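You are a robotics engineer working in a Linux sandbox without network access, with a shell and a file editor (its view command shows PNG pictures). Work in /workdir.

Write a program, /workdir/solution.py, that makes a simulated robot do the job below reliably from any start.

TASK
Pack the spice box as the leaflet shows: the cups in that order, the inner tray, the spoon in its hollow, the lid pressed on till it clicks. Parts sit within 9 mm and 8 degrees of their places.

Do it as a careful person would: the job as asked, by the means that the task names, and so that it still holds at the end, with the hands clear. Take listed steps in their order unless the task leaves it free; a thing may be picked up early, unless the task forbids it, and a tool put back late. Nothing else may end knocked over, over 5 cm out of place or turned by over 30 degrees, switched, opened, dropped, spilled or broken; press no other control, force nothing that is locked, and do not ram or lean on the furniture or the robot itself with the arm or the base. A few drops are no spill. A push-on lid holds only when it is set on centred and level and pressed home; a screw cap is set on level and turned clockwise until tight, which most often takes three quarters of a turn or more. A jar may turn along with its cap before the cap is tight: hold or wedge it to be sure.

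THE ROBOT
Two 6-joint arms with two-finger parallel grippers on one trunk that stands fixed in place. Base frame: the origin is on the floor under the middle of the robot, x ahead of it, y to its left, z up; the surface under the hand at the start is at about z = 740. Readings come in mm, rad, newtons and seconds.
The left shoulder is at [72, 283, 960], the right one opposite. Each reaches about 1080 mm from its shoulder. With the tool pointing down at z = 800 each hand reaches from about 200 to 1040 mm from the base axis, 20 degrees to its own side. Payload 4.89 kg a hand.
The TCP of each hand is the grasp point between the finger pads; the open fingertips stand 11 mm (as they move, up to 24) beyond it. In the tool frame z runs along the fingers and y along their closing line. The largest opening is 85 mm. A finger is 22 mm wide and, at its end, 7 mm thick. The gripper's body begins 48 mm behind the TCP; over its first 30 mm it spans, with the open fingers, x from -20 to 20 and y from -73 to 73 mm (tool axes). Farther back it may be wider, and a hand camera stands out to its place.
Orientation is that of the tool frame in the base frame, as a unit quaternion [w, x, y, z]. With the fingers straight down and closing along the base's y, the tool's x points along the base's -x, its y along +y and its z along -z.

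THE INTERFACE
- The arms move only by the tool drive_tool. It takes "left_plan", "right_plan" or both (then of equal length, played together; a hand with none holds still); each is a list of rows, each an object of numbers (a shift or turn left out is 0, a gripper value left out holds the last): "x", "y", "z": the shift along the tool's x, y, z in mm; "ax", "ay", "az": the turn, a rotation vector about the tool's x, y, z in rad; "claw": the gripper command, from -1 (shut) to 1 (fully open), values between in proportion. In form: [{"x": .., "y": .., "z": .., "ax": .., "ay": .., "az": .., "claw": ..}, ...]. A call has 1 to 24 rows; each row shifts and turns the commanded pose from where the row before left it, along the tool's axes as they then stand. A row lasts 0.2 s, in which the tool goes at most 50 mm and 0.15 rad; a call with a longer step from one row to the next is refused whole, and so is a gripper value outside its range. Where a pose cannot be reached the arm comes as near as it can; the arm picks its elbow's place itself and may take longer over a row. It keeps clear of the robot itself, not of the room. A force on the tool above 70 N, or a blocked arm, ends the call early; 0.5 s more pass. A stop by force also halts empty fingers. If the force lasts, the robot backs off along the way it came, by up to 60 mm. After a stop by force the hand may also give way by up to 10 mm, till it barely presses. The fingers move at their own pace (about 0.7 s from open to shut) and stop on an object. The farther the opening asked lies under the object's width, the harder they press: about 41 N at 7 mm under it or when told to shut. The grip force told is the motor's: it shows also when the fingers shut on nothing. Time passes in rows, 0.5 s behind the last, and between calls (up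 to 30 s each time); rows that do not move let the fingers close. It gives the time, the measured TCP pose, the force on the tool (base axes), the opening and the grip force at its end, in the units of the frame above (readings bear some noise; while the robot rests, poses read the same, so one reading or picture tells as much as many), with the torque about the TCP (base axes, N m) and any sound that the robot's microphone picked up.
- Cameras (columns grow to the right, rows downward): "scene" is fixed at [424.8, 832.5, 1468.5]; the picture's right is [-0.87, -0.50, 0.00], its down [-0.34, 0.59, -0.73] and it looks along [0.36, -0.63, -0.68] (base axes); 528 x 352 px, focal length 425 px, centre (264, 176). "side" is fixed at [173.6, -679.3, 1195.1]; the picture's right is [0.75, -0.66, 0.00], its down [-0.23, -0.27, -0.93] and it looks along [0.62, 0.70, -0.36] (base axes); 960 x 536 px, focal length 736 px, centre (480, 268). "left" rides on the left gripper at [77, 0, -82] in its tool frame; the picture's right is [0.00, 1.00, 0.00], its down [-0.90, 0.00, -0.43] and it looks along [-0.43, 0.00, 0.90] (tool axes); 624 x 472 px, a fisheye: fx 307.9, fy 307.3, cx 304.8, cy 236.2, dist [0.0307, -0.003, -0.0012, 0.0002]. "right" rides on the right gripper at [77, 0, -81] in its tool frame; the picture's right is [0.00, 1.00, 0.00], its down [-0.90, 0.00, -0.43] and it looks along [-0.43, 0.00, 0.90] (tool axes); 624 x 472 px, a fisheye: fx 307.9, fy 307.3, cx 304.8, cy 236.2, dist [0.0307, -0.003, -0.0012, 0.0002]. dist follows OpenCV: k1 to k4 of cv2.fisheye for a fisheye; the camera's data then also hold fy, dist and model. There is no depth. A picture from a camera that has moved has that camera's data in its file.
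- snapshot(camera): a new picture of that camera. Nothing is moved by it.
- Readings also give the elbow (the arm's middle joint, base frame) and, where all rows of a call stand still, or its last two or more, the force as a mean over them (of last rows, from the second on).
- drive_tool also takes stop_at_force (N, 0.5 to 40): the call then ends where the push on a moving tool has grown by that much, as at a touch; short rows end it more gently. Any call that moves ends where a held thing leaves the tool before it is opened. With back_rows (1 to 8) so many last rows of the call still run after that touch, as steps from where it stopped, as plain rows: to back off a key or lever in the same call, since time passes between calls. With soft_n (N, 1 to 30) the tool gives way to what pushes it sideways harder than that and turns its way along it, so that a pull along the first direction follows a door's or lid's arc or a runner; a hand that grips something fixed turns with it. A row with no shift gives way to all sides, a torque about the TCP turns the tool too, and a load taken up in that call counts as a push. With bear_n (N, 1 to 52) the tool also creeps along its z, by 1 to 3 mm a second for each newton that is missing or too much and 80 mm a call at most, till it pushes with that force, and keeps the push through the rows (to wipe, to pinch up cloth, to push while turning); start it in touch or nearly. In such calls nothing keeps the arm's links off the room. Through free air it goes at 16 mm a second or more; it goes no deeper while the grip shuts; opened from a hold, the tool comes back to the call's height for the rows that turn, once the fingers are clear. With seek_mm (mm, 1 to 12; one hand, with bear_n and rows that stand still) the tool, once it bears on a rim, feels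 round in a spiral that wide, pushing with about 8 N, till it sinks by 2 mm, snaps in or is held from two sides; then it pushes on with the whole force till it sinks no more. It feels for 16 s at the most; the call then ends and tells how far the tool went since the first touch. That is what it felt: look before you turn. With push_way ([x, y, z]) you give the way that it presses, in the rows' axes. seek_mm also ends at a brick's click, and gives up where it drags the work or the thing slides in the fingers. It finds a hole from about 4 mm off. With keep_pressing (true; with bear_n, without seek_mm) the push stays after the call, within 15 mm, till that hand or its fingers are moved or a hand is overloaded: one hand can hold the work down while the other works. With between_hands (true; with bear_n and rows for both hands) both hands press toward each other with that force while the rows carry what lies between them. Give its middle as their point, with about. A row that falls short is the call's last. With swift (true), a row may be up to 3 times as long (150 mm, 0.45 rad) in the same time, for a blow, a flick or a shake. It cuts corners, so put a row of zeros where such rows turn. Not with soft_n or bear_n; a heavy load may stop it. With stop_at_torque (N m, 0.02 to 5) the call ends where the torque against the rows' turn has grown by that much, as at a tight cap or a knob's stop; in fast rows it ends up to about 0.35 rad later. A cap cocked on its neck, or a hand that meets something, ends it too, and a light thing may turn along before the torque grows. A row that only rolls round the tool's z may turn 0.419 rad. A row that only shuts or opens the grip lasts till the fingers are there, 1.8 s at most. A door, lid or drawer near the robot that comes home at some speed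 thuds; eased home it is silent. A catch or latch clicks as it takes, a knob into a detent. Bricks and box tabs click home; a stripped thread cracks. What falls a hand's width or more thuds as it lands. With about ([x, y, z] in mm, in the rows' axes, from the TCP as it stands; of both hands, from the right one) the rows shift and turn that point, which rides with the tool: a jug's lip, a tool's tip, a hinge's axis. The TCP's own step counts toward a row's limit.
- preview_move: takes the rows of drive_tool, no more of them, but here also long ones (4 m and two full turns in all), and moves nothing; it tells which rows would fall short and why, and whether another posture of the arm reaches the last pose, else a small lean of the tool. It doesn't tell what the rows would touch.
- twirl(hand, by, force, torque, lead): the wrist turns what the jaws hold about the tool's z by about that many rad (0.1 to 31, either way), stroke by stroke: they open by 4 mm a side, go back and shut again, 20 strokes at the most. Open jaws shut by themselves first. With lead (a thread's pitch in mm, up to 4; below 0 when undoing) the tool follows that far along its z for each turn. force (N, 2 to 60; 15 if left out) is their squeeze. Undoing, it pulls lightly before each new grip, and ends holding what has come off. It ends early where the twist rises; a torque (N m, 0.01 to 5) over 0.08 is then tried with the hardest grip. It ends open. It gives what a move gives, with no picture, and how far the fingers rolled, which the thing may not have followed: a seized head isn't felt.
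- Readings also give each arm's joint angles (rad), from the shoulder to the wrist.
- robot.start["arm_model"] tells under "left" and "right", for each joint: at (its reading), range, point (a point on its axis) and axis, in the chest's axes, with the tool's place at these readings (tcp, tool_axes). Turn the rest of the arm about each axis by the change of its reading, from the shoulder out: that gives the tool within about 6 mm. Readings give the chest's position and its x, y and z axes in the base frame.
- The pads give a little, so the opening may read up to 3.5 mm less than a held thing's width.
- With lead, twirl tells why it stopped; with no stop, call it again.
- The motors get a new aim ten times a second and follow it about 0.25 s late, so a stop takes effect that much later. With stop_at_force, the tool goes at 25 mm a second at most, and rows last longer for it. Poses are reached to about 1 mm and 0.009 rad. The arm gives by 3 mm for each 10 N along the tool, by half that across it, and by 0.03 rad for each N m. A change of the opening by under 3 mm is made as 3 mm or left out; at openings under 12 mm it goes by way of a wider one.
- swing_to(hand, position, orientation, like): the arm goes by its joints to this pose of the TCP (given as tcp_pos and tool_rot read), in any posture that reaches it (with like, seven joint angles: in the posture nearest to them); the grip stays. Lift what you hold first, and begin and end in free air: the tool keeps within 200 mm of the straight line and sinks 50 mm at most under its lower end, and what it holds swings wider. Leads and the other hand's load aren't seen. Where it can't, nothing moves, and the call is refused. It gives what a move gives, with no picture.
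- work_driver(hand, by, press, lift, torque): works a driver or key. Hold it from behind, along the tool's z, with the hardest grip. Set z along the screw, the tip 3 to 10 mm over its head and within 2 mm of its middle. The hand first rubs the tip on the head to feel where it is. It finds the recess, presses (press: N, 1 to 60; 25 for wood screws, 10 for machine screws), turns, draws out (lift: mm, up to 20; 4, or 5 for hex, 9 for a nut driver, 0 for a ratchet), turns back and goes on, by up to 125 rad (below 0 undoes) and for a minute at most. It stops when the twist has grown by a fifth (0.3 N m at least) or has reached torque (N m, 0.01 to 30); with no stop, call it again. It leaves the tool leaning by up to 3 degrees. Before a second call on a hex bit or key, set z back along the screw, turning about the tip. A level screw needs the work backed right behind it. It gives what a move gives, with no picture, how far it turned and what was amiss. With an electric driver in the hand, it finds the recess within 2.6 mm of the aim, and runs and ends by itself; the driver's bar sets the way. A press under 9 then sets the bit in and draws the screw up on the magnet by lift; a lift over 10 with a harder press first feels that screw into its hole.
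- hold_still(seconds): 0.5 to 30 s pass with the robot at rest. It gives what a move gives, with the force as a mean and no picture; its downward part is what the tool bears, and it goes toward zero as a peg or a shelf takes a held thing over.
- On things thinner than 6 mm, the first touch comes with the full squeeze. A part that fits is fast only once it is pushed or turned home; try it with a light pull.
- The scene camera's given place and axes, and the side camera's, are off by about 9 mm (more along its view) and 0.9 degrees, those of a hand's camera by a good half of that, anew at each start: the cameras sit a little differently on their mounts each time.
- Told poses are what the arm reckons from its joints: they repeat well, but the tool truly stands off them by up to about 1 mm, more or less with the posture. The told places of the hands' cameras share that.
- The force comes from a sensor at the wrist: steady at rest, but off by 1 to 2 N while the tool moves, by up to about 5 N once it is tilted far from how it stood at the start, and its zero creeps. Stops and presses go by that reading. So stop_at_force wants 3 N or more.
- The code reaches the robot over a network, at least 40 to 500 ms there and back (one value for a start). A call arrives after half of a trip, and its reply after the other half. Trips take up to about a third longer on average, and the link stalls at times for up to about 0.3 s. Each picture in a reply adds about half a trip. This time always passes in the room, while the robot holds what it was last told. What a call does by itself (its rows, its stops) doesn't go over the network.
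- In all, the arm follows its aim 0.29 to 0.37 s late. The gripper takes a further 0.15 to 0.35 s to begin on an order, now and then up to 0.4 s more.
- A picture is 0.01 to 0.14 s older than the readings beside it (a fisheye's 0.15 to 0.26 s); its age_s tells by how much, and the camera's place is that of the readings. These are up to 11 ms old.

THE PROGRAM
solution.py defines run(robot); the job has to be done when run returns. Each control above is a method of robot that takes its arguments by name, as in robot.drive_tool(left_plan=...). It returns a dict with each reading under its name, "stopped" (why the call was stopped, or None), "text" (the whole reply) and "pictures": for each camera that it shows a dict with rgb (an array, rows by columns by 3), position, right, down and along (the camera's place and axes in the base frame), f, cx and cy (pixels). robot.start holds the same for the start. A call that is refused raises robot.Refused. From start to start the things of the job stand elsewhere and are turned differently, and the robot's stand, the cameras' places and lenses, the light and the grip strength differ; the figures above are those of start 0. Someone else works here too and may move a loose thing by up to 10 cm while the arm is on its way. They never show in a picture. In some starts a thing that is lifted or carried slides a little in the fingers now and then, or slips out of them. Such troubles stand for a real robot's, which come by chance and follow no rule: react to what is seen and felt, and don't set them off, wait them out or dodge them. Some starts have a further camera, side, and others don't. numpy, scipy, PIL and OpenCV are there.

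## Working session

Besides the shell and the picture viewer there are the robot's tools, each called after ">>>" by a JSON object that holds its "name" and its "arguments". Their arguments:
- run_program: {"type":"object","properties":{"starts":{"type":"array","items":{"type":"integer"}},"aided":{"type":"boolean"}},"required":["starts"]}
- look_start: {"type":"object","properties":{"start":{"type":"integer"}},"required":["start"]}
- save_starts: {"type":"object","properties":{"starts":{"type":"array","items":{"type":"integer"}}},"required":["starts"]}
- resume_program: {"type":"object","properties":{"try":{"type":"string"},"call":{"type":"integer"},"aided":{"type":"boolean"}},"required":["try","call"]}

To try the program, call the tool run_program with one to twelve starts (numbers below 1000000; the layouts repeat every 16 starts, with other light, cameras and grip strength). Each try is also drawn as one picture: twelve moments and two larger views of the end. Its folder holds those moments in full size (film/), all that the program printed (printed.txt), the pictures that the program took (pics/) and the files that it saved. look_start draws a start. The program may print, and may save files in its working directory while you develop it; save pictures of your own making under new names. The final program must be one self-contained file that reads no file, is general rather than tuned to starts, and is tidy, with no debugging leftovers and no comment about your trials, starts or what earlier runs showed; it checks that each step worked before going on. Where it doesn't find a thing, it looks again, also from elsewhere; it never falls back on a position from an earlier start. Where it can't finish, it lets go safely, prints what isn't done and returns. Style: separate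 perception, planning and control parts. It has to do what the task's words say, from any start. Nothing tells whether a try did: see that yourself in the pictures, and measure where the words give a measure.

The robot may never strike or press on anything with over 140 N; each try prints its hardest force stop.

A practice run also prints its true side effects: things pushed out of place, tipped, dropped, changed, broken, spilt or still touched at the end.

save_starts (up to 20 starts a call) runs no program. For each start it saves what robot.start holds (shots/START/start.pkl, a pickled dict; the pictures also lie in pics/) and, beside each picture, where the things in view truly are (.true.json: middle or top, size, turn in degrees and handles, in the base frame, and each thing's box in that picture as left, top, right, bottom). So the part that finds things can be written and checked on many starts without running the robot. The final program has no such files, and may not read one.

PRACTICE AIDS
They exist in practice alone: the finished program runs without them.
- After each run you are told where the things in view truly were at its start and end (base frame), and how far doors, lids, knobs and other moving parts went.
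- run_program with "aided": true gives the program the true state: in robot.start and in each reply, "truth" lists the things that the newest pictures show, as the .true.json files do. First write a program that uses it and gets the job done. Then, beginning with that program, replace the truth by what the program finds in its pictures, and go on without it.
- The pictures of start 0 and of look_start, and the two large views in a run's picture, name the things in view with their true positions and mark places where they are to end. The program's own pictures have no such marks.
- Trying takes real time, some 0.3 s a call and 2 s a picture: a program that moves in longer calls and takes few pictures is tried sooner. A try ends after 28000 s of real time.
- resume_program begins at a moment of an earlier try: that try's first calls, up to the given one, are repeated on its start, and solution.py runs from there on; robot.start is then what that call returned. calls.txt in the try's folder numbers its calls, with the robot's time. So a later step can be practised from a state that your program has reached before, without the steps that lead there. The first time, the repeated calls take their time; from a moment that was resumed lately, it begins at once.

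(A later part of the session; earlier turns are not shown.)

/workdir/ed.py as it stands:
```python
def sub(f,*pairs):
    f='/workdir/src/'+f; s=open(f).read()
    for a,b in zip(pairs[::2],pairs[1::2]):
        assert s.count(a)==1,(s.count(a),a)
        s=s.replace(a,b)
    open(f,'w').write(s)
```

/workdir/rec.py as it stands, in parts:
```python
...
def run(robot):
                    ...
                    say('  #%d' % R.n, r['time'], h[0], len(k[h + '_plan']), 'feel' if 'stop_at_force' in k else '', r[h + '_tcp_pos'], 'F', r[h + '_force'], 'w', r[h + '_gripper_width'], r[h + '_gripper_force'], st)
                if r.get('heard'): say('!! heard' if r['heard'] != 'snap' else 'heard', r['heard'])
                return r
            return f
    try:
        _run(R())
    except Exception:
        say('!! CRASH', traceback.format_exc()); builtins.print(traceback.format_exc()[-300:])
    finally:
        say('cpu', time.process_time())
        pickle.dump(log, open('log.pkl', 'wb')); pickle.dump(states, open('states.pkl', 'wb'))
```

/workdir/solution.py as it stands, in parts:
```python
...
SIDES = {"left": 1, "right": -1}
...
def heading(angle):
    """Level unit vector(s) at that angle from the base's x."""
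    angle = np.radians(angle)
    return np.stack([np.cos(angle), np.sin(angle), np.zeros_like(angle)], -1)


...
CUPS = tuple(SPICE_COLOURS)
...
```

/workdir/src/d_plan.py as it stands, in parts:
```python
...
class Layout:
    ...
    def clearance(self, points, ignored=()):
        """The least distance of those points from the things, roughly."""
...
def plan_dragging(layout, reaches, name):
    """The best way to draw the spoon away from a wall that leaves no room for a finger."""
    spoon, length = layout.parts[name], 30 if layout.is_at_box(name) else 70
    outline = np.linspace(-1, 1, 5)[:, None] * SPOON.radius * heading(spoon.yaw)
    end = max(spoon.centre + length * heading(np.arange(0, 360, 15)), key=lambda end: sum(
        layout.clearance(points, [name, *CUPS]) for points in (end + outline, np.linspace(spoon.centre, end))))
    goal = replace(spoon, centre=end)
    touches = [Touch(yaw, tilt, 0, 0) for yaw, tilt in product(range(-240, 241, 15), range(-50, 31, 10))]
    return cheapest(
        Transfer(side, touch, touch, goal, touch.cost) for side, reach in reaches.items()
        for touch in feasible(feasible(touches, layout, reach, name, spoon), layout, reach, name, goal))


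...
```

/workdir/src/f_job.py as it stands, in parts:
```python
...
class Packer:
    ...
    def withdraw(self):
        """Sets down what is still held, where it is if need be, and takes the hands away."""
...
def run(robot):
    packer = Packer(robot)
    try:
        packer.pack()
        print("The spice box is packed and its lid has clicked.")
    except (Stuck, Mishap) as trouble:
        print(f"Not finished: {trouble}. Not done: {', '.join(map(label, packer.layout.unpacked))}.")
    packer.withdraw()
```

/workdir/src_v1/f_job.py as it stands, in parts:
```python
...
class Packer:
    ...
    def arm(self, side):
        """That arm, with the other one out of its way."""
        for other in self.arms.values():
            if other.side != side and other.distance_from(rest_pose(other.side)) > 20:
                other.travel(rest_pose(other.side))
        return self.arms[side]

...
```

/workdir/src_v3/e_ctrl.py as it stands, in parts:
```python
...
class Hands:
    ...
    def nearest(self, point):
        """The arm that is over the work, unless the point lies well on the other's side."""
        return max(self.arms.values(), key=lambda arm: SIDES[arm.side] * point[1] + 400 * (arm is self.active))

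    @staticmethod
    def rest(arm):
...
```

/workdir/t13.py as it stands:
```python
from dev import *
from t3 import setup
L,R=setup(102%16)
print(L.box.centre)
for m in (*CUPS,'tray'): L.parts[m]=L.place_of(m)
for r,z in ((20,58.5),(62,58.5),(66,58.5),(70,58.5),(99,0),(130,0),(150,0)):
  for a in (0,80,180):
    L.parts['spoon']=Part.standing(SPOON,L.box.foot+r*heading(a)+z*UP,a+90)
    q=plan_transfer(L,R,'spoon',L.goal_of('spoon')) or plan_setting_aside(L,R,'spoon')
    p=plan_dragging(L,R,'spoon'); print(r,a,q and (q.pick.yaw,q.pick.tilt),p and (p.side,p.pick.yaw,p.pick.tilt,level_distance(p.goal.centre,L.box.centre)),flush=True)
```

View /workdir/v/a.png

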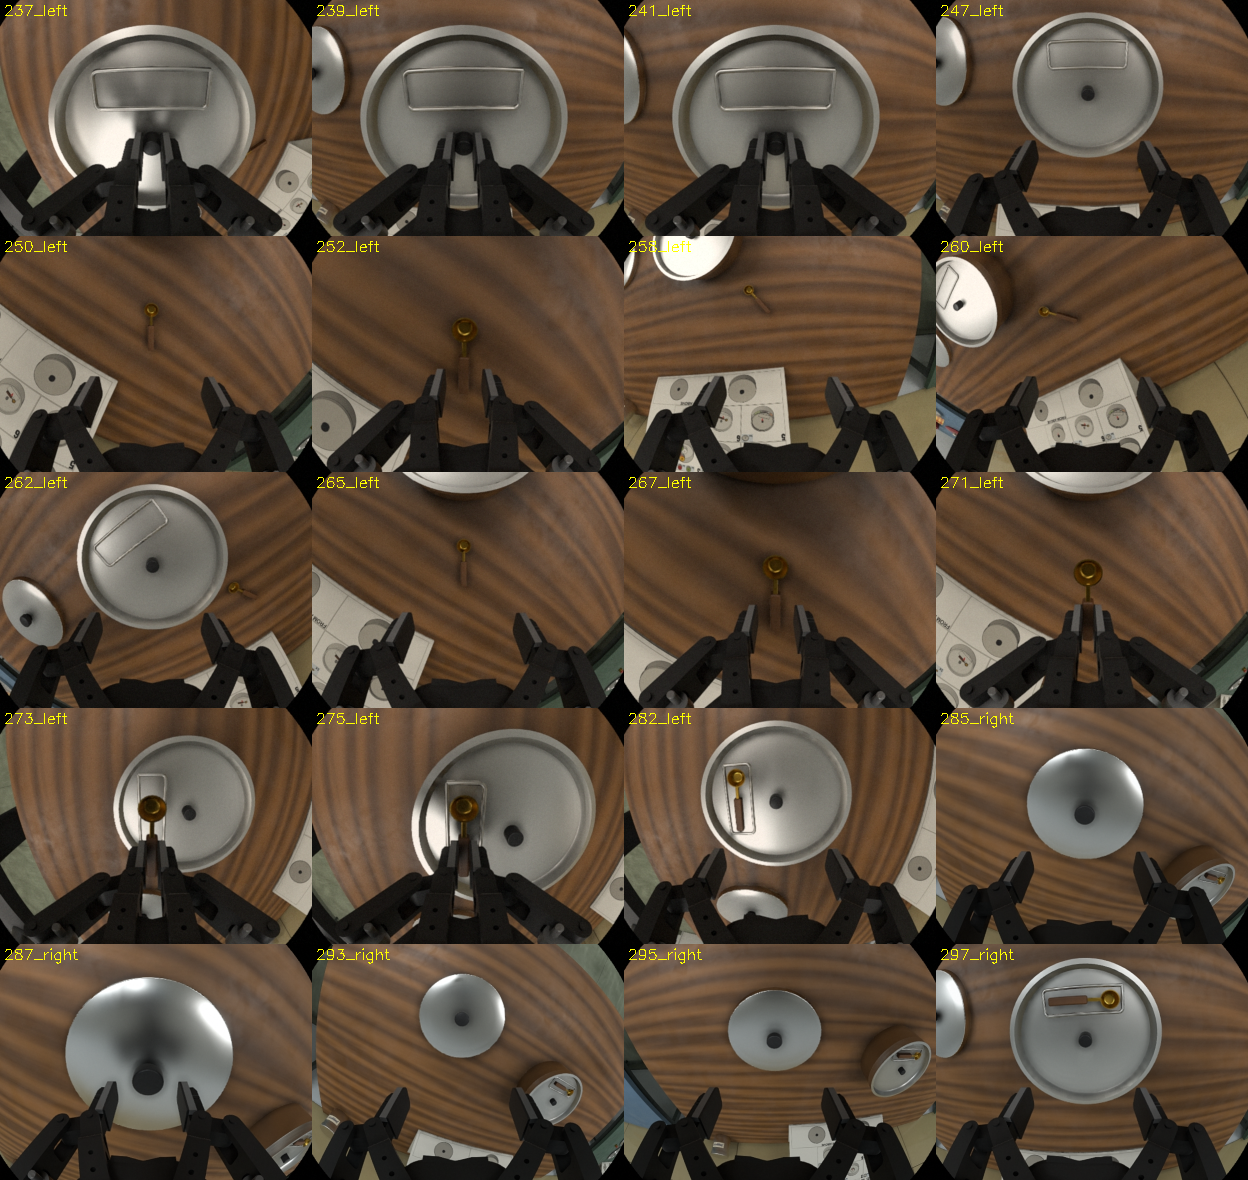

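```bash
cd /workdir && python3 - <<'EOF'
from ed import sub
sub('d_plan.py','''    end = max(spoon.centre + length * heading(np.arange(0, 360, 15)), key=lambda end: sum(
        layout.clearance(points, [name, *CUPS]) for points in (end + outline, np.linspace(spoon.centre, end))))
    goal = replace(spoon, centre=end)
''','''
    def room(end):
        path = np.linspace(spoon.centre, end)
        return sum(layout.clearance(points, [name, *CUPS]) for points in (path, end + outline))

    goal = replace(spoon, centre=max(spoon.centre + length * heading(np.arange(0, 360, 15)), key=room))
''')
sub('e_ctrl.py','''        return max(self.arms.values(), key=lambda arm: SIDES[arm.side] * point[1] + 400 * (arm is self.active))
''','''        return max(self.arms.values(),
                   key=lambda arm: SIDES[arm.side] * point[1] + 400 * (arm is self.active))
''')
sub('f_job.py','''    packer.withdraw()
''','''    finally:
        packer.withdraw()
''') if open('src/f_job.py').read().endswith('\n') else sub('f_job.py','    packer.withdraw()','    finally:\n        packer.withdraw()\n')
EOF
bash build.sh final; tail -14 solution.py; OMP_NUM_THREADS=1 python3 t13.py | sed -n '2p;8p;15p'; grep -n 'open(\|pickle\|truth\|print(' solution.py; awk 'length>110' solution.py | wc -l; grep -n '#' solution.py | grep -v '=====\|# ----' | cut -c1-140
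```

```text
def label(name):
    return f"{name} cup" if name in CUPS else name


def run(robot):
    packer = Packer(robot)
    try:
        packer.pack()
        print("The spice box is packed and its lid has clicked.")
    except (Stuck, Mishap) as trouble:
        print(f"Not finished: {trouble}. Not done: {', '.join(map(label, packer.layout.unpacked))}.")
    finally:
        packer.withdraw()
20 0 None ('right', 90, 0, 50.0)
66 0 None ('right', 150, -40, 36.0)
99 80 None ('left', 60, -40, 168.8438880017621)
1605:                print(f"Looking again: {mishap}.")
1797:                    print(f"While taking the {arm.side} hand away: {mishap}.")
1808:        print("The spice box is packed and its lid has clicked.")
1810:        print(f"Not finished: {trouble}. Not done: {', '.join(map(label, packer.layout.unpacked))}.")
0
19:# Geometry
35:    grip_height: float = 0.0    # how low the fingertips go
50:TRAY_SEAT = 56.0                # how high the packed tray's foot is over the box's
54:CUP_LID_RADIUS = 25.5           # the coloured disc inside a cup's steel rim
55:RING_RADIUS = 59.3              # on which six cups stand round the middle one
56:HOLLOW_OFFSET = 46.5            # from the tray's middle, along its -y
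58:BOWL_OFFSET = 29.3              # from the spoon's middle, along its -x
60:HANDLE_OFFSET = 10.0            # where the spoon is held, along its x
63:LEAFLET_FOOT = 4.0              # height of the sheet's lower edge
66:CAMERA_PLACE = np.array([77.0, 0.0, -82.0])     # in the tool frame
170:    has_fallen: bool = False    # it leans, lies on its side or is upside down
215:# Perception
335:    height: float = 0.0         # over the rim
681:# Where the sheet draws the cups of steps 2 to 4: in each step's list of parts, and in its
682:# drawing of the box. A drawn place is None for the middle, else its angle on the ring; the
683:# tray's and the spoon's x lie along angle 0.
720:# The cylinder by which a round part is known from any side: radius, and depth under the rim.
817:# Planning
820:TRAVEL_Z = TABLE_Z + 155        # of the TCP: whatever it holds passes over the box
822:WRIST_ROOM = 95                 # that the forearm's end needs round its axis
823:ELBOW_ROOM = 45                 # between two parts, for the fingers to get at each from all sides
892:        self.drawn = {}         # the leaflet's cups in their order, with their drawn places
893:        self.ring_yaw = -90.0   # the box is round: pack it as the leaflet looks from the robot
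895:        self.tried = defaultdict(list)      # the grasps made so far on each part
1052:    if held.lean > 100 / held.shape.radius:     # more than the picture's doubt
1286:# Control
1291:GIVE = 0.5                      # of the arm along the tool, in mm for each newton
1328:        self.load = None        # the held part, and the hand's pose when it was there
1592:        self.current = None     # the part that is being handled
1593:        self.lost = []          # parts that are not where the layout has them
```

>>> {"name": "run_program", "arguments": {"starts": [4008,4009,4010,4011,52012,52013,52014,52015,730000,730001,730002,730003]}}

```text
start 4008: the program ran to its end; ended at 468 s after 246 calls; force stops 0; side effects: none; picture: runs/020_start4008/film.png
truly, at the start (base frame, mm): round spice box middle [743.0, 141.0, 776.0], turned -5.0 degrees; white salt cup middle [949.0, -91.0, 764.0], turned -177.0 degrees; yellow turmeric cup middle [961.0, 483.0, 764.0], turned 172.0 degrees; red chilli powder cup middle [897.0, 140.0, 764.0], turned 95.0 degrees; green fennel seed cup middle [838.0, -165.0, 764.0], turned 108.0 degrees; black mustard seed cup middle [984.0, 76.0, 764.0], turned 8.0 degrees; orange sambar powder cup middle [918.0, 383.0, 764.0], turned -88.0 degrees; brown cumin cup middle [910.0, -256.0, 764.0], turned -61.0 degrees; inner tray middle [744.0, 407.0, 749.0], turned 127.0 degrees; spice spoon middle [1062.0, 503.0, 745.0], turned 144.0 degrees; spice box lid middle [652.0, -88.0, 759.0], turned -179.0 degrees
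truly, at the end (base frame, mm): round spice box middle [744.0, 141.0, 776.0], turned -5.0 degrees; white salt cup middle [745.0, 140.0, 768.0], turned -177.0 degrees; yellow turmeric cup middle [804.0, 141.0, 768.0], turned 171.0 degrees; red chilli powder cup middle [773.0, 90.0, 768.0], turned 85.0 degrees; green fennel seed cup middle [715.0, 91.0, 768.0], turned 108.0 degrees; black mustard seed cup middle [684.0, 141.0, 768.0], turned -122.0 degrees; orange sambar powder cup middle [714.0, 193.0, 768.0], turned -88.0 degrees; brown cumin cup middle [774.0, 191.0, 768.0], turned -61.0 degrees; inner tray middle [744.0, 141.0, 805.0], turned -90.0 degrees; spice spoon middle [698.0, 141.0, 804.0], turned -89.0 degrees; spice box lid middle [744.0, 141.0, 820.0], turned -178.0 degrees
The spice box is packed and its lid has clicked.

start 4009: the program ran to its end; ended at 478 s after 257 calls; force stops 0; side effects: none; picture: runs/020_start4009/film.png
truly, at the start (base frame, mm): round spice box middle [768.0, -42.0, 776.0], turned -3.0 degrees; white salt cup middle [865.0, -387.0, 764.0], turned -6.0 degrees; yellow turmeric cup middle [872.0, 425.0, 764.0], turned 49.0 degrees; red chilli powder cup middle [955.0, -392.0, 764.0], turned -166.0 degrees; green fennel seed cup middle [836.0, -272.0, 764.0], turned -40.0 degrees; black mustard seed cup middle [944.0, 79.0, 764.0], turned -43.0 degrees; orange sambar powder cup middle [935.0, -40.0, 764.0], turned -165.0 degrees; brown cumin cup middle [924.0, -189.0, 764.0], turned 177.0 degrees; inner tray middle [761.0, 191.0, 749.0], turned -72.0 degrees; spice spoon middle [729.0, 389.0, 745.0], turned -26.0 degrees; spice box lid middle [604.0, -337.0, 759.0], turned -137.0 degrees
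truly, at the end (base frame, mm): round spice box middle [768.0, -42.0, 776.0], turned -3.0 degrees; white salt cup middle [768.0, -42.0, 768.0], turned -7.0 degrees; yellow turmeric cup middle [826.0, -41.0, 768.0], turned 49.0 degrees; red chilli powder cup middle [798.0, -93.0, 768.0], turned -166.0 degrees; green fennel seed cup middle [739.0, -93.0, 768.0], turned -41.0 degrees; black mustard seed cup middle [708.0, -44.0, 768.0], turned -163.0 degrees; orange sambar powder cup middle [736.0, 6.0, 768.0], turned -85.0 degrees; brown cumin cup middle [795.0, 10.0, 768.0], turned -144.0 degrees; inner tray middle [767.0, -42.0, 805.0], turned -90.0 degrees; spice spoon middle [721.0, -40.0, 804.0], turned -90.0 degrees; spice box lid middle [768.0, -42.0, 820.0], turned -137.0 degrees
Looking again: the brown cup is not where it was seen.
The spice box is packed and its lid has clicked.

start 4010: the program ran to its end; ended at 481 s after 247 calls; force stops 0; side effects: none; picture: runs/020_start4010/film.png
truly, at the start (base frame, mm): round spice box middle [746.0, 1.0, 776.0], turned 85.0 degrees; white salt cup middle [1040.0, -297.0, 764.0], turned -26.0 degrees; yellow turmeric cup middle [754.0, 552.0, 764.0], turned 80.0 degrees; red chilli powder cup middle [897.0, 62.0, 764.0], turned -9.0 degrees; green fennel seed cup middle [901.0, -410.0, 764.0], turned 109.0 degrees; black mustard seed cup middle [826.0, 366.0, 764.0], turned -176.0 degrees; orange sambar powder cup middle [889.0, 241.0, 764.0], turned -145.0 degrees; brown cumin cup middle [932.0, -264.0, 764.0], turned -123.0 degrees; inner tray middle [592.0, 305.0, 749.0], turned 65.0 degrees; spice spoon middle [1012.0, 338.0, 745.0], turned 27.0 degrees; spice box lid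 middle [718.0, -234.0, 759.0], turned -101.0 degrees
truly, at the end (base frame, mm): round spice box middle [746.0, 2.0, 776.0], turned 85.0 degrees; white salt cup middle [745.0, 2.0, 768.0], turned -4.0 degrees; yellow turmeric cup middle [806.0, 2.0, 768.0], turned 79.0 degrees; red chilli powder cup middle [775.0, -49.0, 768.0], turned -39.0 degrees; green fennel seed cup middle [717.0, -50.0, 768.0], turned 109.0 degrees; black mustard seed cup middle [686.0, 0.0, 768.0], turned 174.0 degrees; orange sambar powder cup middle [716.0, 51.0, 768.0], turned -146.0 degrees; brown cumin cup middle [774.0, 53.0, 768.0], turned -123.0 degrees; inner tray middle [746.0, 2.0, 805.0], turned -90.0 degrees; spice spoon middle [700.0, 2.0, 804.0], turned -89.0 degrees; spice box lid middle [746.0, 2.0, 820.0], turned -102.0 degrees
The spice box is packed and its lid has clicked.

start 4011: the program ran to its end; ended at 497 s after 247 calls; force stops 0; side effects: none; picture: runs/020_start4011/film.png
truly, at the start (base frame, mm): round spice box middle [727.0, 132.0, 776.0], turned 84.0 degrees; white salt cup middle [884.0, -208.0, 764.0], turned -162.0 degrees; yellow turmeric cup middle [765.0, 317.0, 764.0], turned -92.0 degrees; red chilli powder cup middle [837.0, -111.0, 764.0], turned 152.0 degrees; green fennel seed cup middle [994.0, -244.0, 764.0], turned -90.0 degrees; black mustard seed cup middle [924.0, 581.0, 764.0], turned -139.0 degrees; orange sambar powder cup middle [960.0, 244.0, 764.0], turned -177.0 degrees; brown cumin cup middle [951.0, -15.0, 764.0], turned -13.0 degrees; inner tray middle [717.0, 461.0, 749.0], turned 3.0 degrees; spice spoon middle [926.0, 383.0, 745.0], turned -113.0 degrees; spice box lid middle [634.0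, -211.0, 759.0], turned 157.0 degrees
truly, at the end (base frame, mm): round spice box middle [727.0, 131.0, 776.0], turned 84.0 degrees; white salt cup middle [727.0, 130.0, 768.0], turned -161.0 degrees; yellow turmeric cup middle [787.0, 133.0, 768.0], turned -92.0 degrees; red chilli powder cup middle [756.0, 81.0, 768.0], turned 153.0 degrees; green fennel seed cup middle [699.0, 81.0, 768.0], turned 161.0 degrees; black mustard seed cup middle [668.0, 132.0, 768.0], turned -149.0 degrees; orange sambar powder cup middle [698.0, 184.0, 768.0], turned -67.0 degrees; brown cumin cup middle [757.0, 183.0, 768.0], turned 7.0 degrees; inner tray middle [727.0, 132.0, 805.0], turned -89.0 degrees; spice spoon middle [680.0, 133.0, 804.0], turned -90.0 degrees; spice box lid middle [727.0, 131.0, 820.0], turned 157.0 degrees
The spice box is packed and its lid has clicked.

start 52012: the program ran to its end; ended at 641 s after 301 calls; force stops 0; side effects: none; picture: runs/020_start52012/film.png
truly, at the start (base frame, mm): round spice box middle [660.0, -142.0, 776.0], turned 139.0 degrees; white salt cup middle [903.0, -485.0, 764.0], turned -129.0 degrees; yellow turmeric cup middle [766.0, 309.0, 764.0], turned -120.0 degrees; red chilli powder cup middle [948.0, -189.0, 764.0], turned 42.0 degrees; green fennel seed cup middle [967.0, -303.0, 764.0], turned -47.0 degrees; black mustard seed cup middle [868.0, 224.0, 764.0], turned -58.0 degrees; orange sambar powder cup middle [998.0, -40.0, 764.0], turned -6.0 degrees; brown cumin cup middle [864.0, -41.0, 764.0], turned 99.0 degrees; inner tray middle [621.0, 130.0, 749.0], turned 87.0 degrees; spice spoon middle [803.0, 64.0, 745.0], turned -30.0 degrees; spice box lid middle [658.0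, -399.0, 759.0], turned -88.0 degrees
truly, at the end (base frame, mm): round spice box middle [660.0, -142.0, 776.0], turned 139.0 degrees; white salt cup middle [659.0, -142.0, 768.0], turned -127.0 degrees; yellow turmeric cup middle [721.0, -143.0, 768.0], turned -121.0 degrees; red chilli powder cup middle [691.0, -194.0, 768.0], turned -9.0 degrees; green fennel seed cup middle [632.0, -192.0, 768.0], turned -158.0 degrees; black mustard seed cup middle [602.0, -143.0, 768.0], turned -59.0 degrees; orange sambar powder cup middle [633.0, -89.0, 768.0], turned 53.0 degrees; brown cumin cup middle [692.0, -91.0, 768.0], turned 92.0 degrees; inner tray middle [661.0, -142.0, 805.0], turned -90.0 degrees; spice spoon middle [615.0, -142.0, 804.0], turned -89.0 degrees; spice box lid middle [660.0, -142.0, 820.0], turned -88.0 degrees
Looking again: the brown cup is not where it was seen.
The spice box is packed and its lid has clicked.

start 52013: the program ran to its end; ended at 632 s after 305 calls; force stops 0; side effects: none; picture: runs/020_start52013/film.png
truly, at the start (base frame, mm): round spice box middle [712.0, 180.0, 776.0], turned -179.0 degrees; white salt cup middle [914.0, 39.0, 764.0], turned 89.0 degrees; yellow turmeric cup middle [875.0, 125.0, 764.0], turned 146.0 degrees; red chilli powder cup middle [926.0, 297.0, 764.0], turned -74.0 degrees; green fennel seed cup middle [1079.0, -205.0, 764.0], turned -145.0 degrees; black mustard seed cup middle [880.0, 212.0, 764.0], turned 7.0 degrees; orange sambar powder cup middle [975.0, 454.0, 764.0], turned -137.0 degrees; brown cumin cup middle [843.0, -55.0, 764.0], turned 161.0 degrees; inner tray middle [752.0, 388.0, 749.0], turned -93.0 degrees; spice spoon middle [931.0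, 579.0, 745.0], turned -165.0 degrees; spice box lid middle [663.0, -75.0, 759.0], turned -87.0 degrees
truly, at the end (base frame, mm): round spice box middle [712.0, 180.0, 776.0], turned -179.0 degrees; white salt cup middle [711.0, 180.0, 768.0], turned 88.0 degrees; yellow turmeric cup middle [771.0, 180.0, 768.0], turned 146.0 degrees; red chilli powder cup middle [742.0, 129.0, 768.0], turned -74.0 degrees; green fennel seed cup middle [683.0, 128.0, 768.0], turned 126.0 degrees; black mustard seed cup middle [652.0, 180.0, 768.0], turned 7.0 degrees; orange sambar powder cup middle [683.0, 231.0, 768.0], turned -46.0 degrees; brown cumin cup middle [742.0, 232.0, 768.0], turned -129.0 degrees; inner tray middle [711.0, 180.0, 805.0], turned -90.0 degrees; spice spoon middle [666.0, 181.0, 804.0], turned -91.0 degrees; spice box lid middle [712.0, 180.0, 820.0], turned -87.0 degrees
Looking again: the part slipped out of the fingers.
Looking again: the part slipped out of the fingers.
The spice box is packed and its lid has clicked.

start 52014: the program ran to its end; ended at 561 s after 270 calls; force stops 0; side effects: none; picture: runs/020_start52014/film.png
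truly, at the start (base frame, mm): round spice box middle [674.0, 66.0, 776.0], turned -101.0 degrees; white salt cup middle [748.0, -372.0, 764.0], turned -176.0 degrees; yellow turmeric cup middle [952.0, 318.0, 764.0], turned -149.0 degrees; red chilli powder cup middle [837.0, -116.0, 764.0], turned -127.0 degrees; green fennel seed cup middle [917.0, -230.0, 764.0], turned -100.0 degrees; black mustard seed cup middle [920.0, 195.0, 764.0], turned 66.0 degrees; orange sambar powder cup middle [931.0, -27.0, 764.0], turned -161.0 degrees; brown cumin cup middle [1035.0, -317.0, 764.0], turned 42.0 degrees; inner tray middle [629.0, 291.0, 749.0], turned -89.0 degrees; spice spoon middle [930.0, 501.0, 745.0], turned 55.0 degrees; spice box lid middle [669.0, -191.0, 759.0], turned -97.0 degrees
truly, at the end (base frame, mm): round spice box middle [674.0, 66.0, 776.0], turned -101.0 degrees; white salt cup middle [674.0, 66.0, 768.0], turned -175.0 degrees; yellow turmeric cup middle [732.0, 66.0, 768.0], turned -149.0 degrees; red chilli powder cup middle [705.0, 15.0, 768.0], turned -127.0 degrees; green fennel seed cup middle [646.0, 16.0, 768.0], turned -100.0 degrees; black mustard seed cup middle [615.0, 67.0, 768.0], turned 66.0 degrees; orange sambar powder cup middle [645.0, 116.0, 768.0], turned -113.0 degrees; brown cumin cup middle [704.0, 117.0, 768.0], turned 52.0 degrees; inner tray middle [674.0, 66.0, 805.0], turned -90.0 degrees; spice spoon middle [628.0, 69.0, 804.0], turned -90.0 degrees; spice box lid middle [674.0, 66.0, 820.0], turned -98.0 degrees
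Looking again: the part slipped out of the fingers.
Looking again: the part slipped out of the fingers.
The spice box is packed and its lid has clicked.

start 52015: the program ran to its end; ended at 505 s after 256 calls; force stops 0; side effects: none; picture: runs/020_start52015/film.png
truly, at the start (base frame, mm): round spice box middle [670.0, 76.0, 776.0], turned -88.0 degrees; white salt cup middle [962.0, -151.0, 764.0], turned -48.0 degrees; yellow turmeric cup middle [841.0, 603.0, 764.0], turned -38.0 degrees; red chilli powder cup middle [986.0, 15.0, 764.0], turned -57.0 degrees; green fennel seed cup middle [786.0, -290.0, 764.0], turned -167.0 degrees; black mustard seed cup middle [856.0, 480.0, 764.0], turned 155.0 degrees; orange sambar powder cup middle [950.0, 263.0, 764.0], turned 36.0 degrees; brown cumin cup middle [870.0, 145.0, 764.0], turned -59.0 degrees; inner tray middle [710.0, 314.0, 749.0], turned 97.0 degrees; spice spoon middle [613.0, 472.0, 745.0], turned 9.0 degrees; spice box lid middle [740.0, -133.0, 759.0], turned -91.0 degrees
truly, at the end (base frame, mm): round spice box middle [669.0, 75.0, 776.0], turned -89.0 degrees; white salt cup middle [669.0, 75.0, 768.0], turned -48.0 degrees; yellow turmeric cup middle [728.0, 76.0, 768.0], turned -39.0 degrees; red chilli powder cup middle [698.0, 26.0, 768.0], turned -67.0 degrees; green fennel seed cup middle [639.0, 25.0, 768.0], turned -172.0 degrees; black mustard seed cup middle [610.0, 76.0, 768.0], turned 141.0 degrees; orange sambar powder cup middle [640.0, 126.0, 768.0], turned 36.0 degrees; brown cumin cup middle [699.0, 127.0, 768.0], turned -61.0 degrees; inner tray middle [668.0, 75.0, 805.0], turned -90.0 degrees; spice spoon middle [622.0, 74.0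, 804.0], turned -89.0 degrees; spice box lid middle [669.0, 75.0, 820.0], turned -90.0 degrees
Looking again: the part slipped out of the fingers.
The spice box is packed and its lid has clicked.

start 730000: the program ran to its end; ended at 464 s after 239 calls; force stops 0; side effects: none; picture: runs/020_start730000/film.png
truly, at the start (base frame, mm): round spice box middle [765.0, 116.0, 776.0], turned -79.0 degrees; white salt cup middle [801.0, -374.0, 764.0], turned -177.0 degrees; yellow turmeric cup middle [732.0, 534.0, 764.0], turned 99.0 degrees; red chilli powder cup middle [993.0, -150.0, 764.0], turned 7.0 degrees; green fennel seed cup middle [906.0, -379.0, 764.0], turned -158.0 degrees; black mustard seed cup middle [973.0, 397.0, 764.0], turned -67.0 degrees; orange sambar powder cup middle [835.0, 453.0, 764.0], turned -172.0 degrees; brown cumin cup middle [944.0, 69.0, 764.0], turned -2.0 degrees; inner tray middle [692.0, 351.0, 749.0], turned 179.0 degrees; spice spoon middle [966.0, 508.0, 745.0], turned -122.0 degrees; spice box lid middle [722.0, -153.0, 759.0], turned -18.0 degrees
truly, at the end (base frame, mm): round spice box middle [765.0, 116.0, 776.0], turned -79.0 degrees; white salt cup middle [765.0, 117.0, 768.0], turned -177.0 degrees; yellow turmeric cup middle [824.0, 116.0, 768.0], turned 99.0 degrees; red chilli powder cup middle [796.0, 63.0, 768.0], turned -33.0 degrees; green fennel seed cup middle [737.0, 65.0, 768.0], turned -158.0 degrees; black mustard seed cup middle [707.0, 116.0, 768.0], turned 132.0 degrees; orange sambar powder cup middle [737.0, 167.0, 768.0], turned -172.0 degrees; brown cumin cup middle [795.0, 167.0, 768.0], turned 48.0 degrees; inner tray middle [766.0, 116.0, 805.0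], turned -89.0 degrees; spice spoon middle [720.0, 115.0, 804.0], turned -88.0 degrees; spice box lid middle [765.0, 116.0, 820.0], turned -18.0 degrees
The spice box is packed and its lid has clicked.

start 730001: the program ran to its end; ended at 530 s after 277 calls; force stops 0; side effects: none; picture: runs/020_start730001/film.png
truly, at the start (base frame, mm): round spice box middle [703.0, 163.0, 776.0], turned -4.0 degrees; white salt cup middle [731.0, -305.0, 764.0], turned 27.0 degrees; yellow turmeric cup middle [887.0, 406.0, 764.0], turned -39.0 degrees; red chilli powder cup middle [968.0, -49.0, 764.0], turned -157.0 degrees; green fennel seed cup middle [907.0, -206.0, 764.0], turned -153.0 degrees; black mustard seed cup middle [968.0, 240.0, 764.0], turned -160.0 degrees; orange sambar powder cup middle [911.0, 138.0, 764.0], turned -55.0 degrees; brown cumin cup middle [815.0, -34.0, 764.0], turned -85.0 degrees; inner tray middle [639.0, 438.0, 749.0], turned 48.0 degrees; spice spoon middle [892.0, 530.0, 745.0], turned 163.0 degrees; spice box lid middle [627.0, -90.0, 759.0], turned -125.0 degrees
truly, at the end (base frame, mm): round spice box middle [703.0, 164.0, 776.0], turned -4.0 degrees; white salt cup middle [701.0, 164.0, 768.0], turned 27.0 degrees; yellow turmeric cup middle [762.0, 163.0, 768.0], turned -44.0 degrees; red chilli powder cup middle [733.0, 113.0, 768.0], turned 163.0 degrees; green fennel seed cup middle [673.0, 114.0, 768.0], turned -152.0 degrees; black mustard seed cup middle [644.0, 164.0, 768.0], turned -170.0 degrees; orange sambar powder cup middle [674.0, 216.0, 768.0], turned -60.0 degrees; brown cumin cup middle [733.0, 215.0, 768.0], turned -86.0 degrees; inner tray middle [703.0, 164.0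, 805.0], turned -90.0 degrees; spice spoon middle [657.0, 165.0, 804.0], turned -90.0 degrees; spice box lid middle [703.0, 164.0, 820.0], turned -125.0 degrees
Looking again: the part slipped out of the fingers.
Looking again: the part slipped out of the fingers.
The spice box is packed and its lid has clicked.

start 730002: the program ran to its end; ended at 523 s after 244 calls; force stops 0; side effects: none; picture: runs/020_start730002/film.png
truly, at the start (base frame, mm): round spice box middle [703.0, 174.0, 776.0], turned -13.0 degrees; white salt cup middle [863.0, -1.0, 764.0], turned 67.0 degrees; yellow turmeric cup middle [926.0, 545.0, 764.0], turned -6.0 degrees; red chilli powder cup middle [972.0, -134.0, 764.0], turned -98.0 degrees; green fennel seed cup middle [914.0, -250.0, 764.0], turned -34.0 degrees; black mustard seed cup middle [891.0, 93.0, 764.0], turned 40.0 degrees; orange sambar powder cup middle [949.0, 182.0, 764.0], turned -94.0 degrees; brown cumin cup middle [712.0, -360.0, 764.0], turned -64.0 degrees; inner tray middle [690.0, 437.0, 749.0], turned 179.0 degrees; spice spoon middle [916.0, 310.0, 745.0], turned 33.0 degrees; spice box lid middle [633.0, -132.0, 759.0], turned -123.0 degrees
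truly, at the end (base frame, mm): round spice box middle [703.0, 174.0, 776.0], turned -13.0 degrees; white salt cup middle [701.0, 174.0, 768.0], turned 67.0 degrees; yellow turmeric cup middle [762.0, 174.0, 768.0], turned -11.0 degrees; red chilli powder cup middle [733.0, 124.0, 768.0], turned -148.0 degrees; green fennel seed cup middle [673.0, 123.0, 768.0], turned -34.0 degrees; black mustard seed cup middle [643.0, 175.0, 768.0], turned 39.0 degrees; orange sambar powder cup middle [674.0, 225.0, 768.0], turned -95.0 degrees; brown cumin cup middle [732.0, 226.0, 768.0], turned -64.0 degrees; inner tray middle [702.0, 175.0, 805.0], turned -90.0 degrees; spice spoon middle [656.0, 175.0, 804.0], turned -88.0 degrees; spice box lid middle [703.0, 174.0, 820.0], turned -122.0 degrees
The spice box is packed and its lid has clicked.

start 730003: the program ran to its end; ended at 498 s after 246 calls; force stops 0; side effects: none; picture: runs/020_start730003/film.png
truly, at the start (base frame, mm): round spice box middle [728.0, -37.0, 776.0], turned -171.0 degrees; white salt cup middle [782.0, -500.0, 764.0], turned -55.0 degrees; yellow turmeric cup middle [734.0, 382.0, 764.0], turned 143.0 degrees; red chilli powder cup middle [843.0, 174.0, 764.0], turned 164.0 degrees; green fennel seed cup middle [857.0, -251.0, 764.0], turned 77.0 degrees; black mustard seed cup middle [990.0, 306.0, 764.0], turned -5.0 degrees; orange sambar powder cup middle [905.0, -144.0, 764.0], turned -28.0 degrees; brown cumin cup middle [887.0, -401.0, 764.0], turned -23.0 degrees; inner tray middle [664.0, 187.0, 749.0], turned -2.0 degrees; spice spoon middle [978.0, -38.0, 745.0], turned 2.0 degrees; spice box lid middle [644.0, -295.0, 759.0], turned 112.0 degrees
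truly, at the end (base frame, mm): round spice box middle [728.0, -37.0, 776.0], turned -171.0 degrees; white salt cup middle [727.0, -36.0, 768.0], turned -55.0 degrees; yellow turmeric cup middle [787.0, -37.0, 768.0], turned 143.0 degrees; red chilli powder cup middle [759.0, -89.0, 768.0], turned 164.0 degrees; green fennel seed cup middle [700.0, -87.0, 768.0], turned 77.0 degrees; black mustard seed cup middle [669.0, -38.0, 768.0], turned -165.0 degrees; orange sambar powder cup middle [699.0, 14.0, 768.0], turned -28.0 degrees; brown cumin cup middle [758.0, 14.0, 768.0], turned -23.0 degrees; inner tray middle [728.0, -37.0, 805.0], turned -91.0 degrees; spice spoon middle [682.0, -37.0, 804.0], turned -91.0 degrees; spice box lid middle [728.0, -37.0, 820.0], turned 112.0 degrees
The spice box is packed and its lid has clicked.
```

```bash
cd /workdir && cp solution.py final_v4.py && python3 - <<'EOF'
import glob,cv2,numpy as np
for r,o in (('52012','a'),('52013','b')):
    fs=sorted(glob.glob(f'/workdir/runs/020_start{r}/pics/*.png'))[-64:]
    ims=[cv2.putText(cv2.resize(cv2.imread(f),(168,127),interpolation=cv2.INTER_AREA),f.split('/')[-1][:5],(3,12),0,0.4,(0,255,255)) for f in fs]
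    cv2.imwrite(f'/workdir/v/{o}.png',np.vstack([np.hstack(ims[i:i+8]) for i in range(0,64,8)]))
EOF
```

```text
(no output)
```

View /workdir/v/a.png

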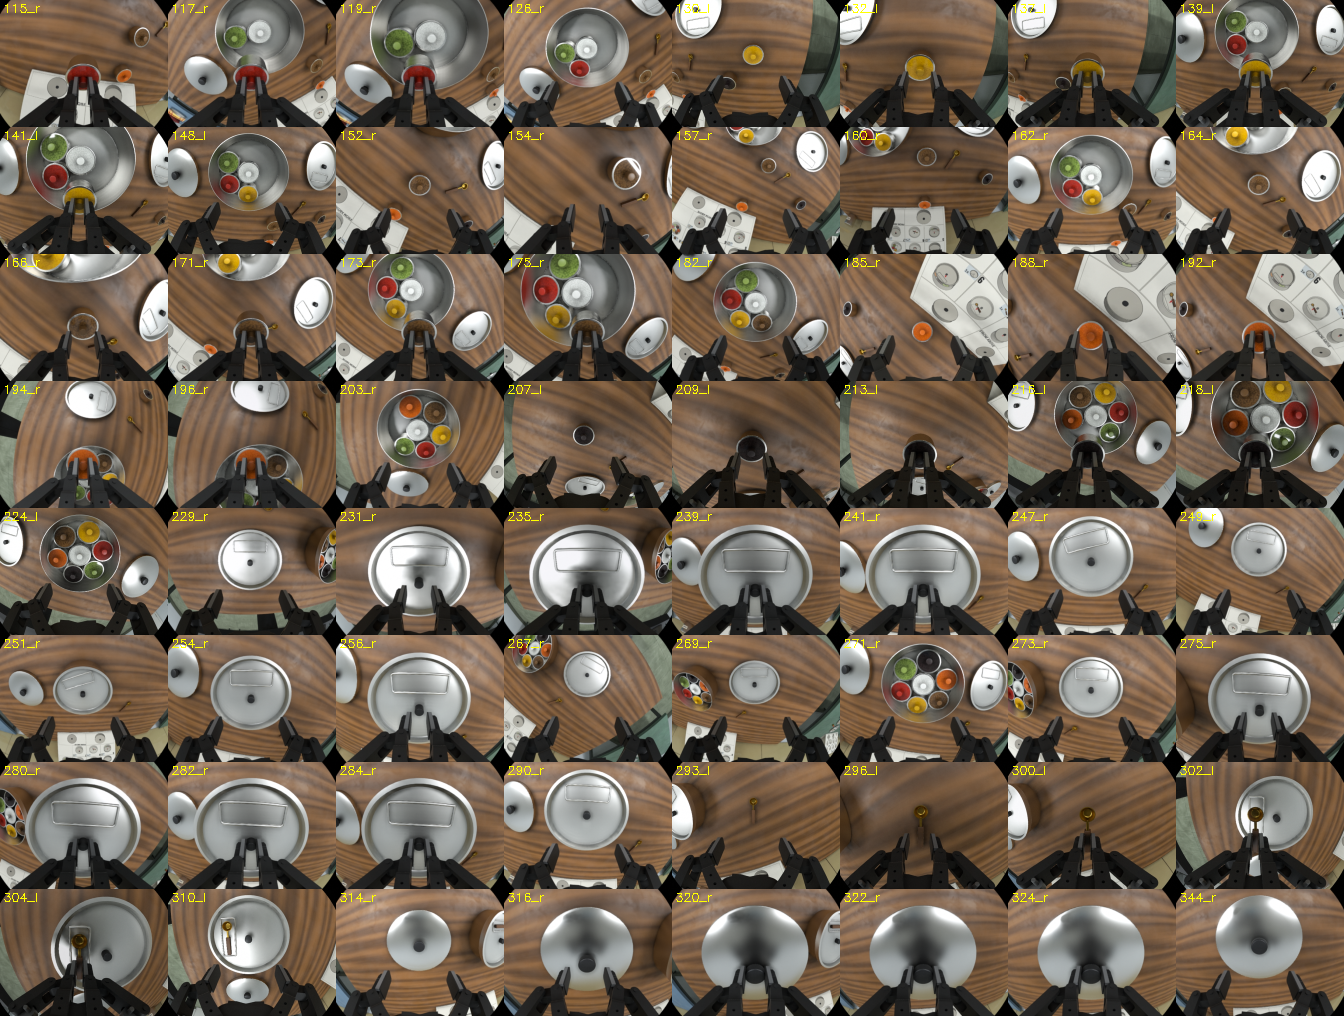

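View /workdir/v/b.png

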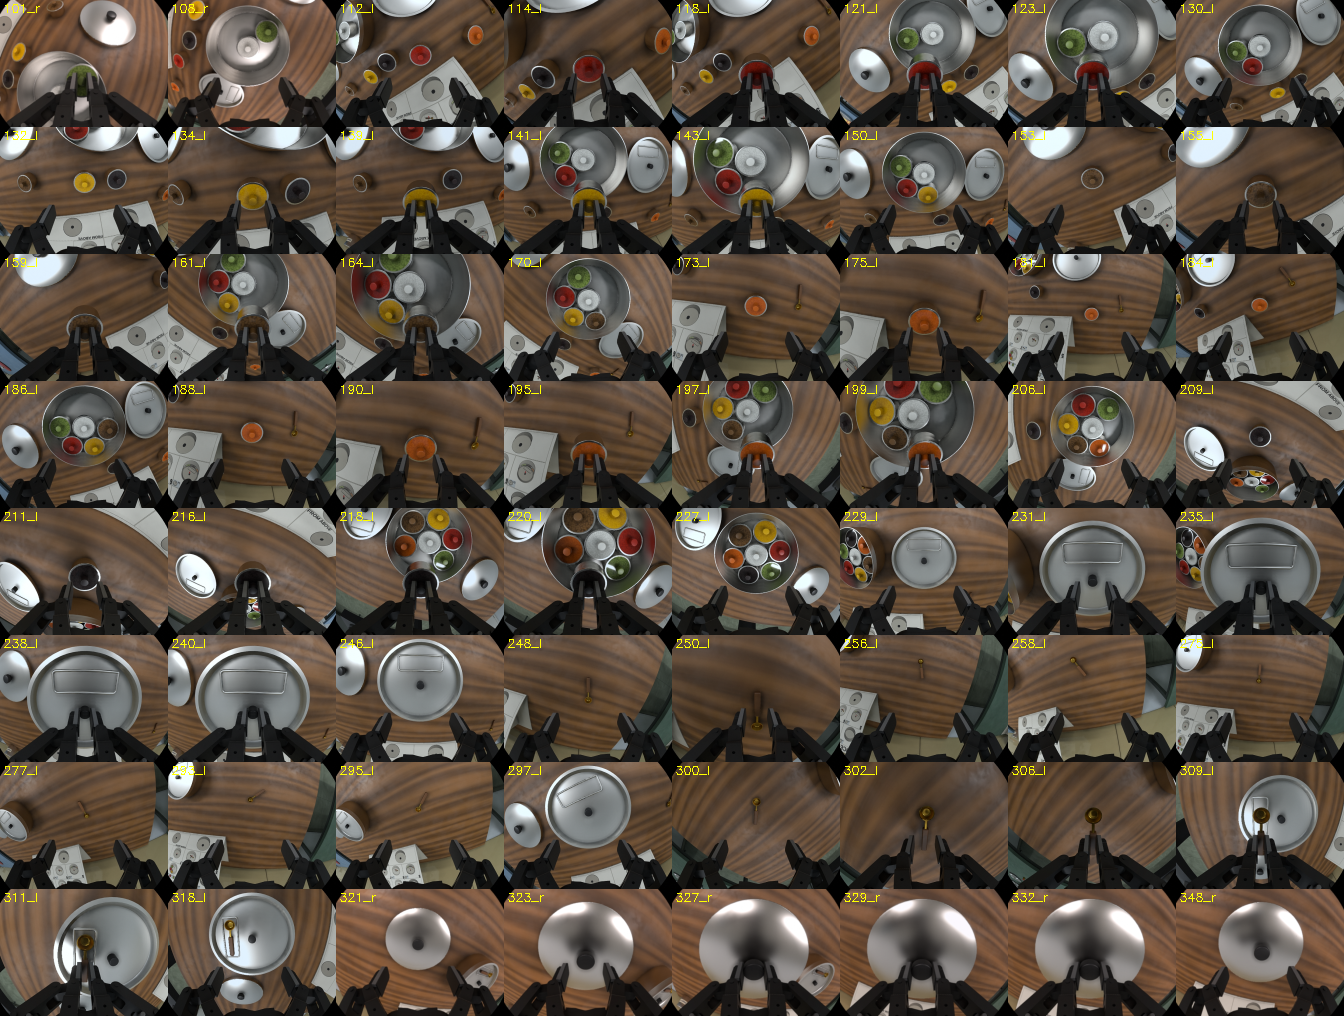

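```bash
cd /workdir && cmp solution.py final_v4.py && echo same && python3 -m py_compile solution.py && wc -l solution.py && grep -nE "open\(|truth|pickle|imwrite|np\.save|np\.load" solution.py | head
```

```text
same
1812 solution.py
```

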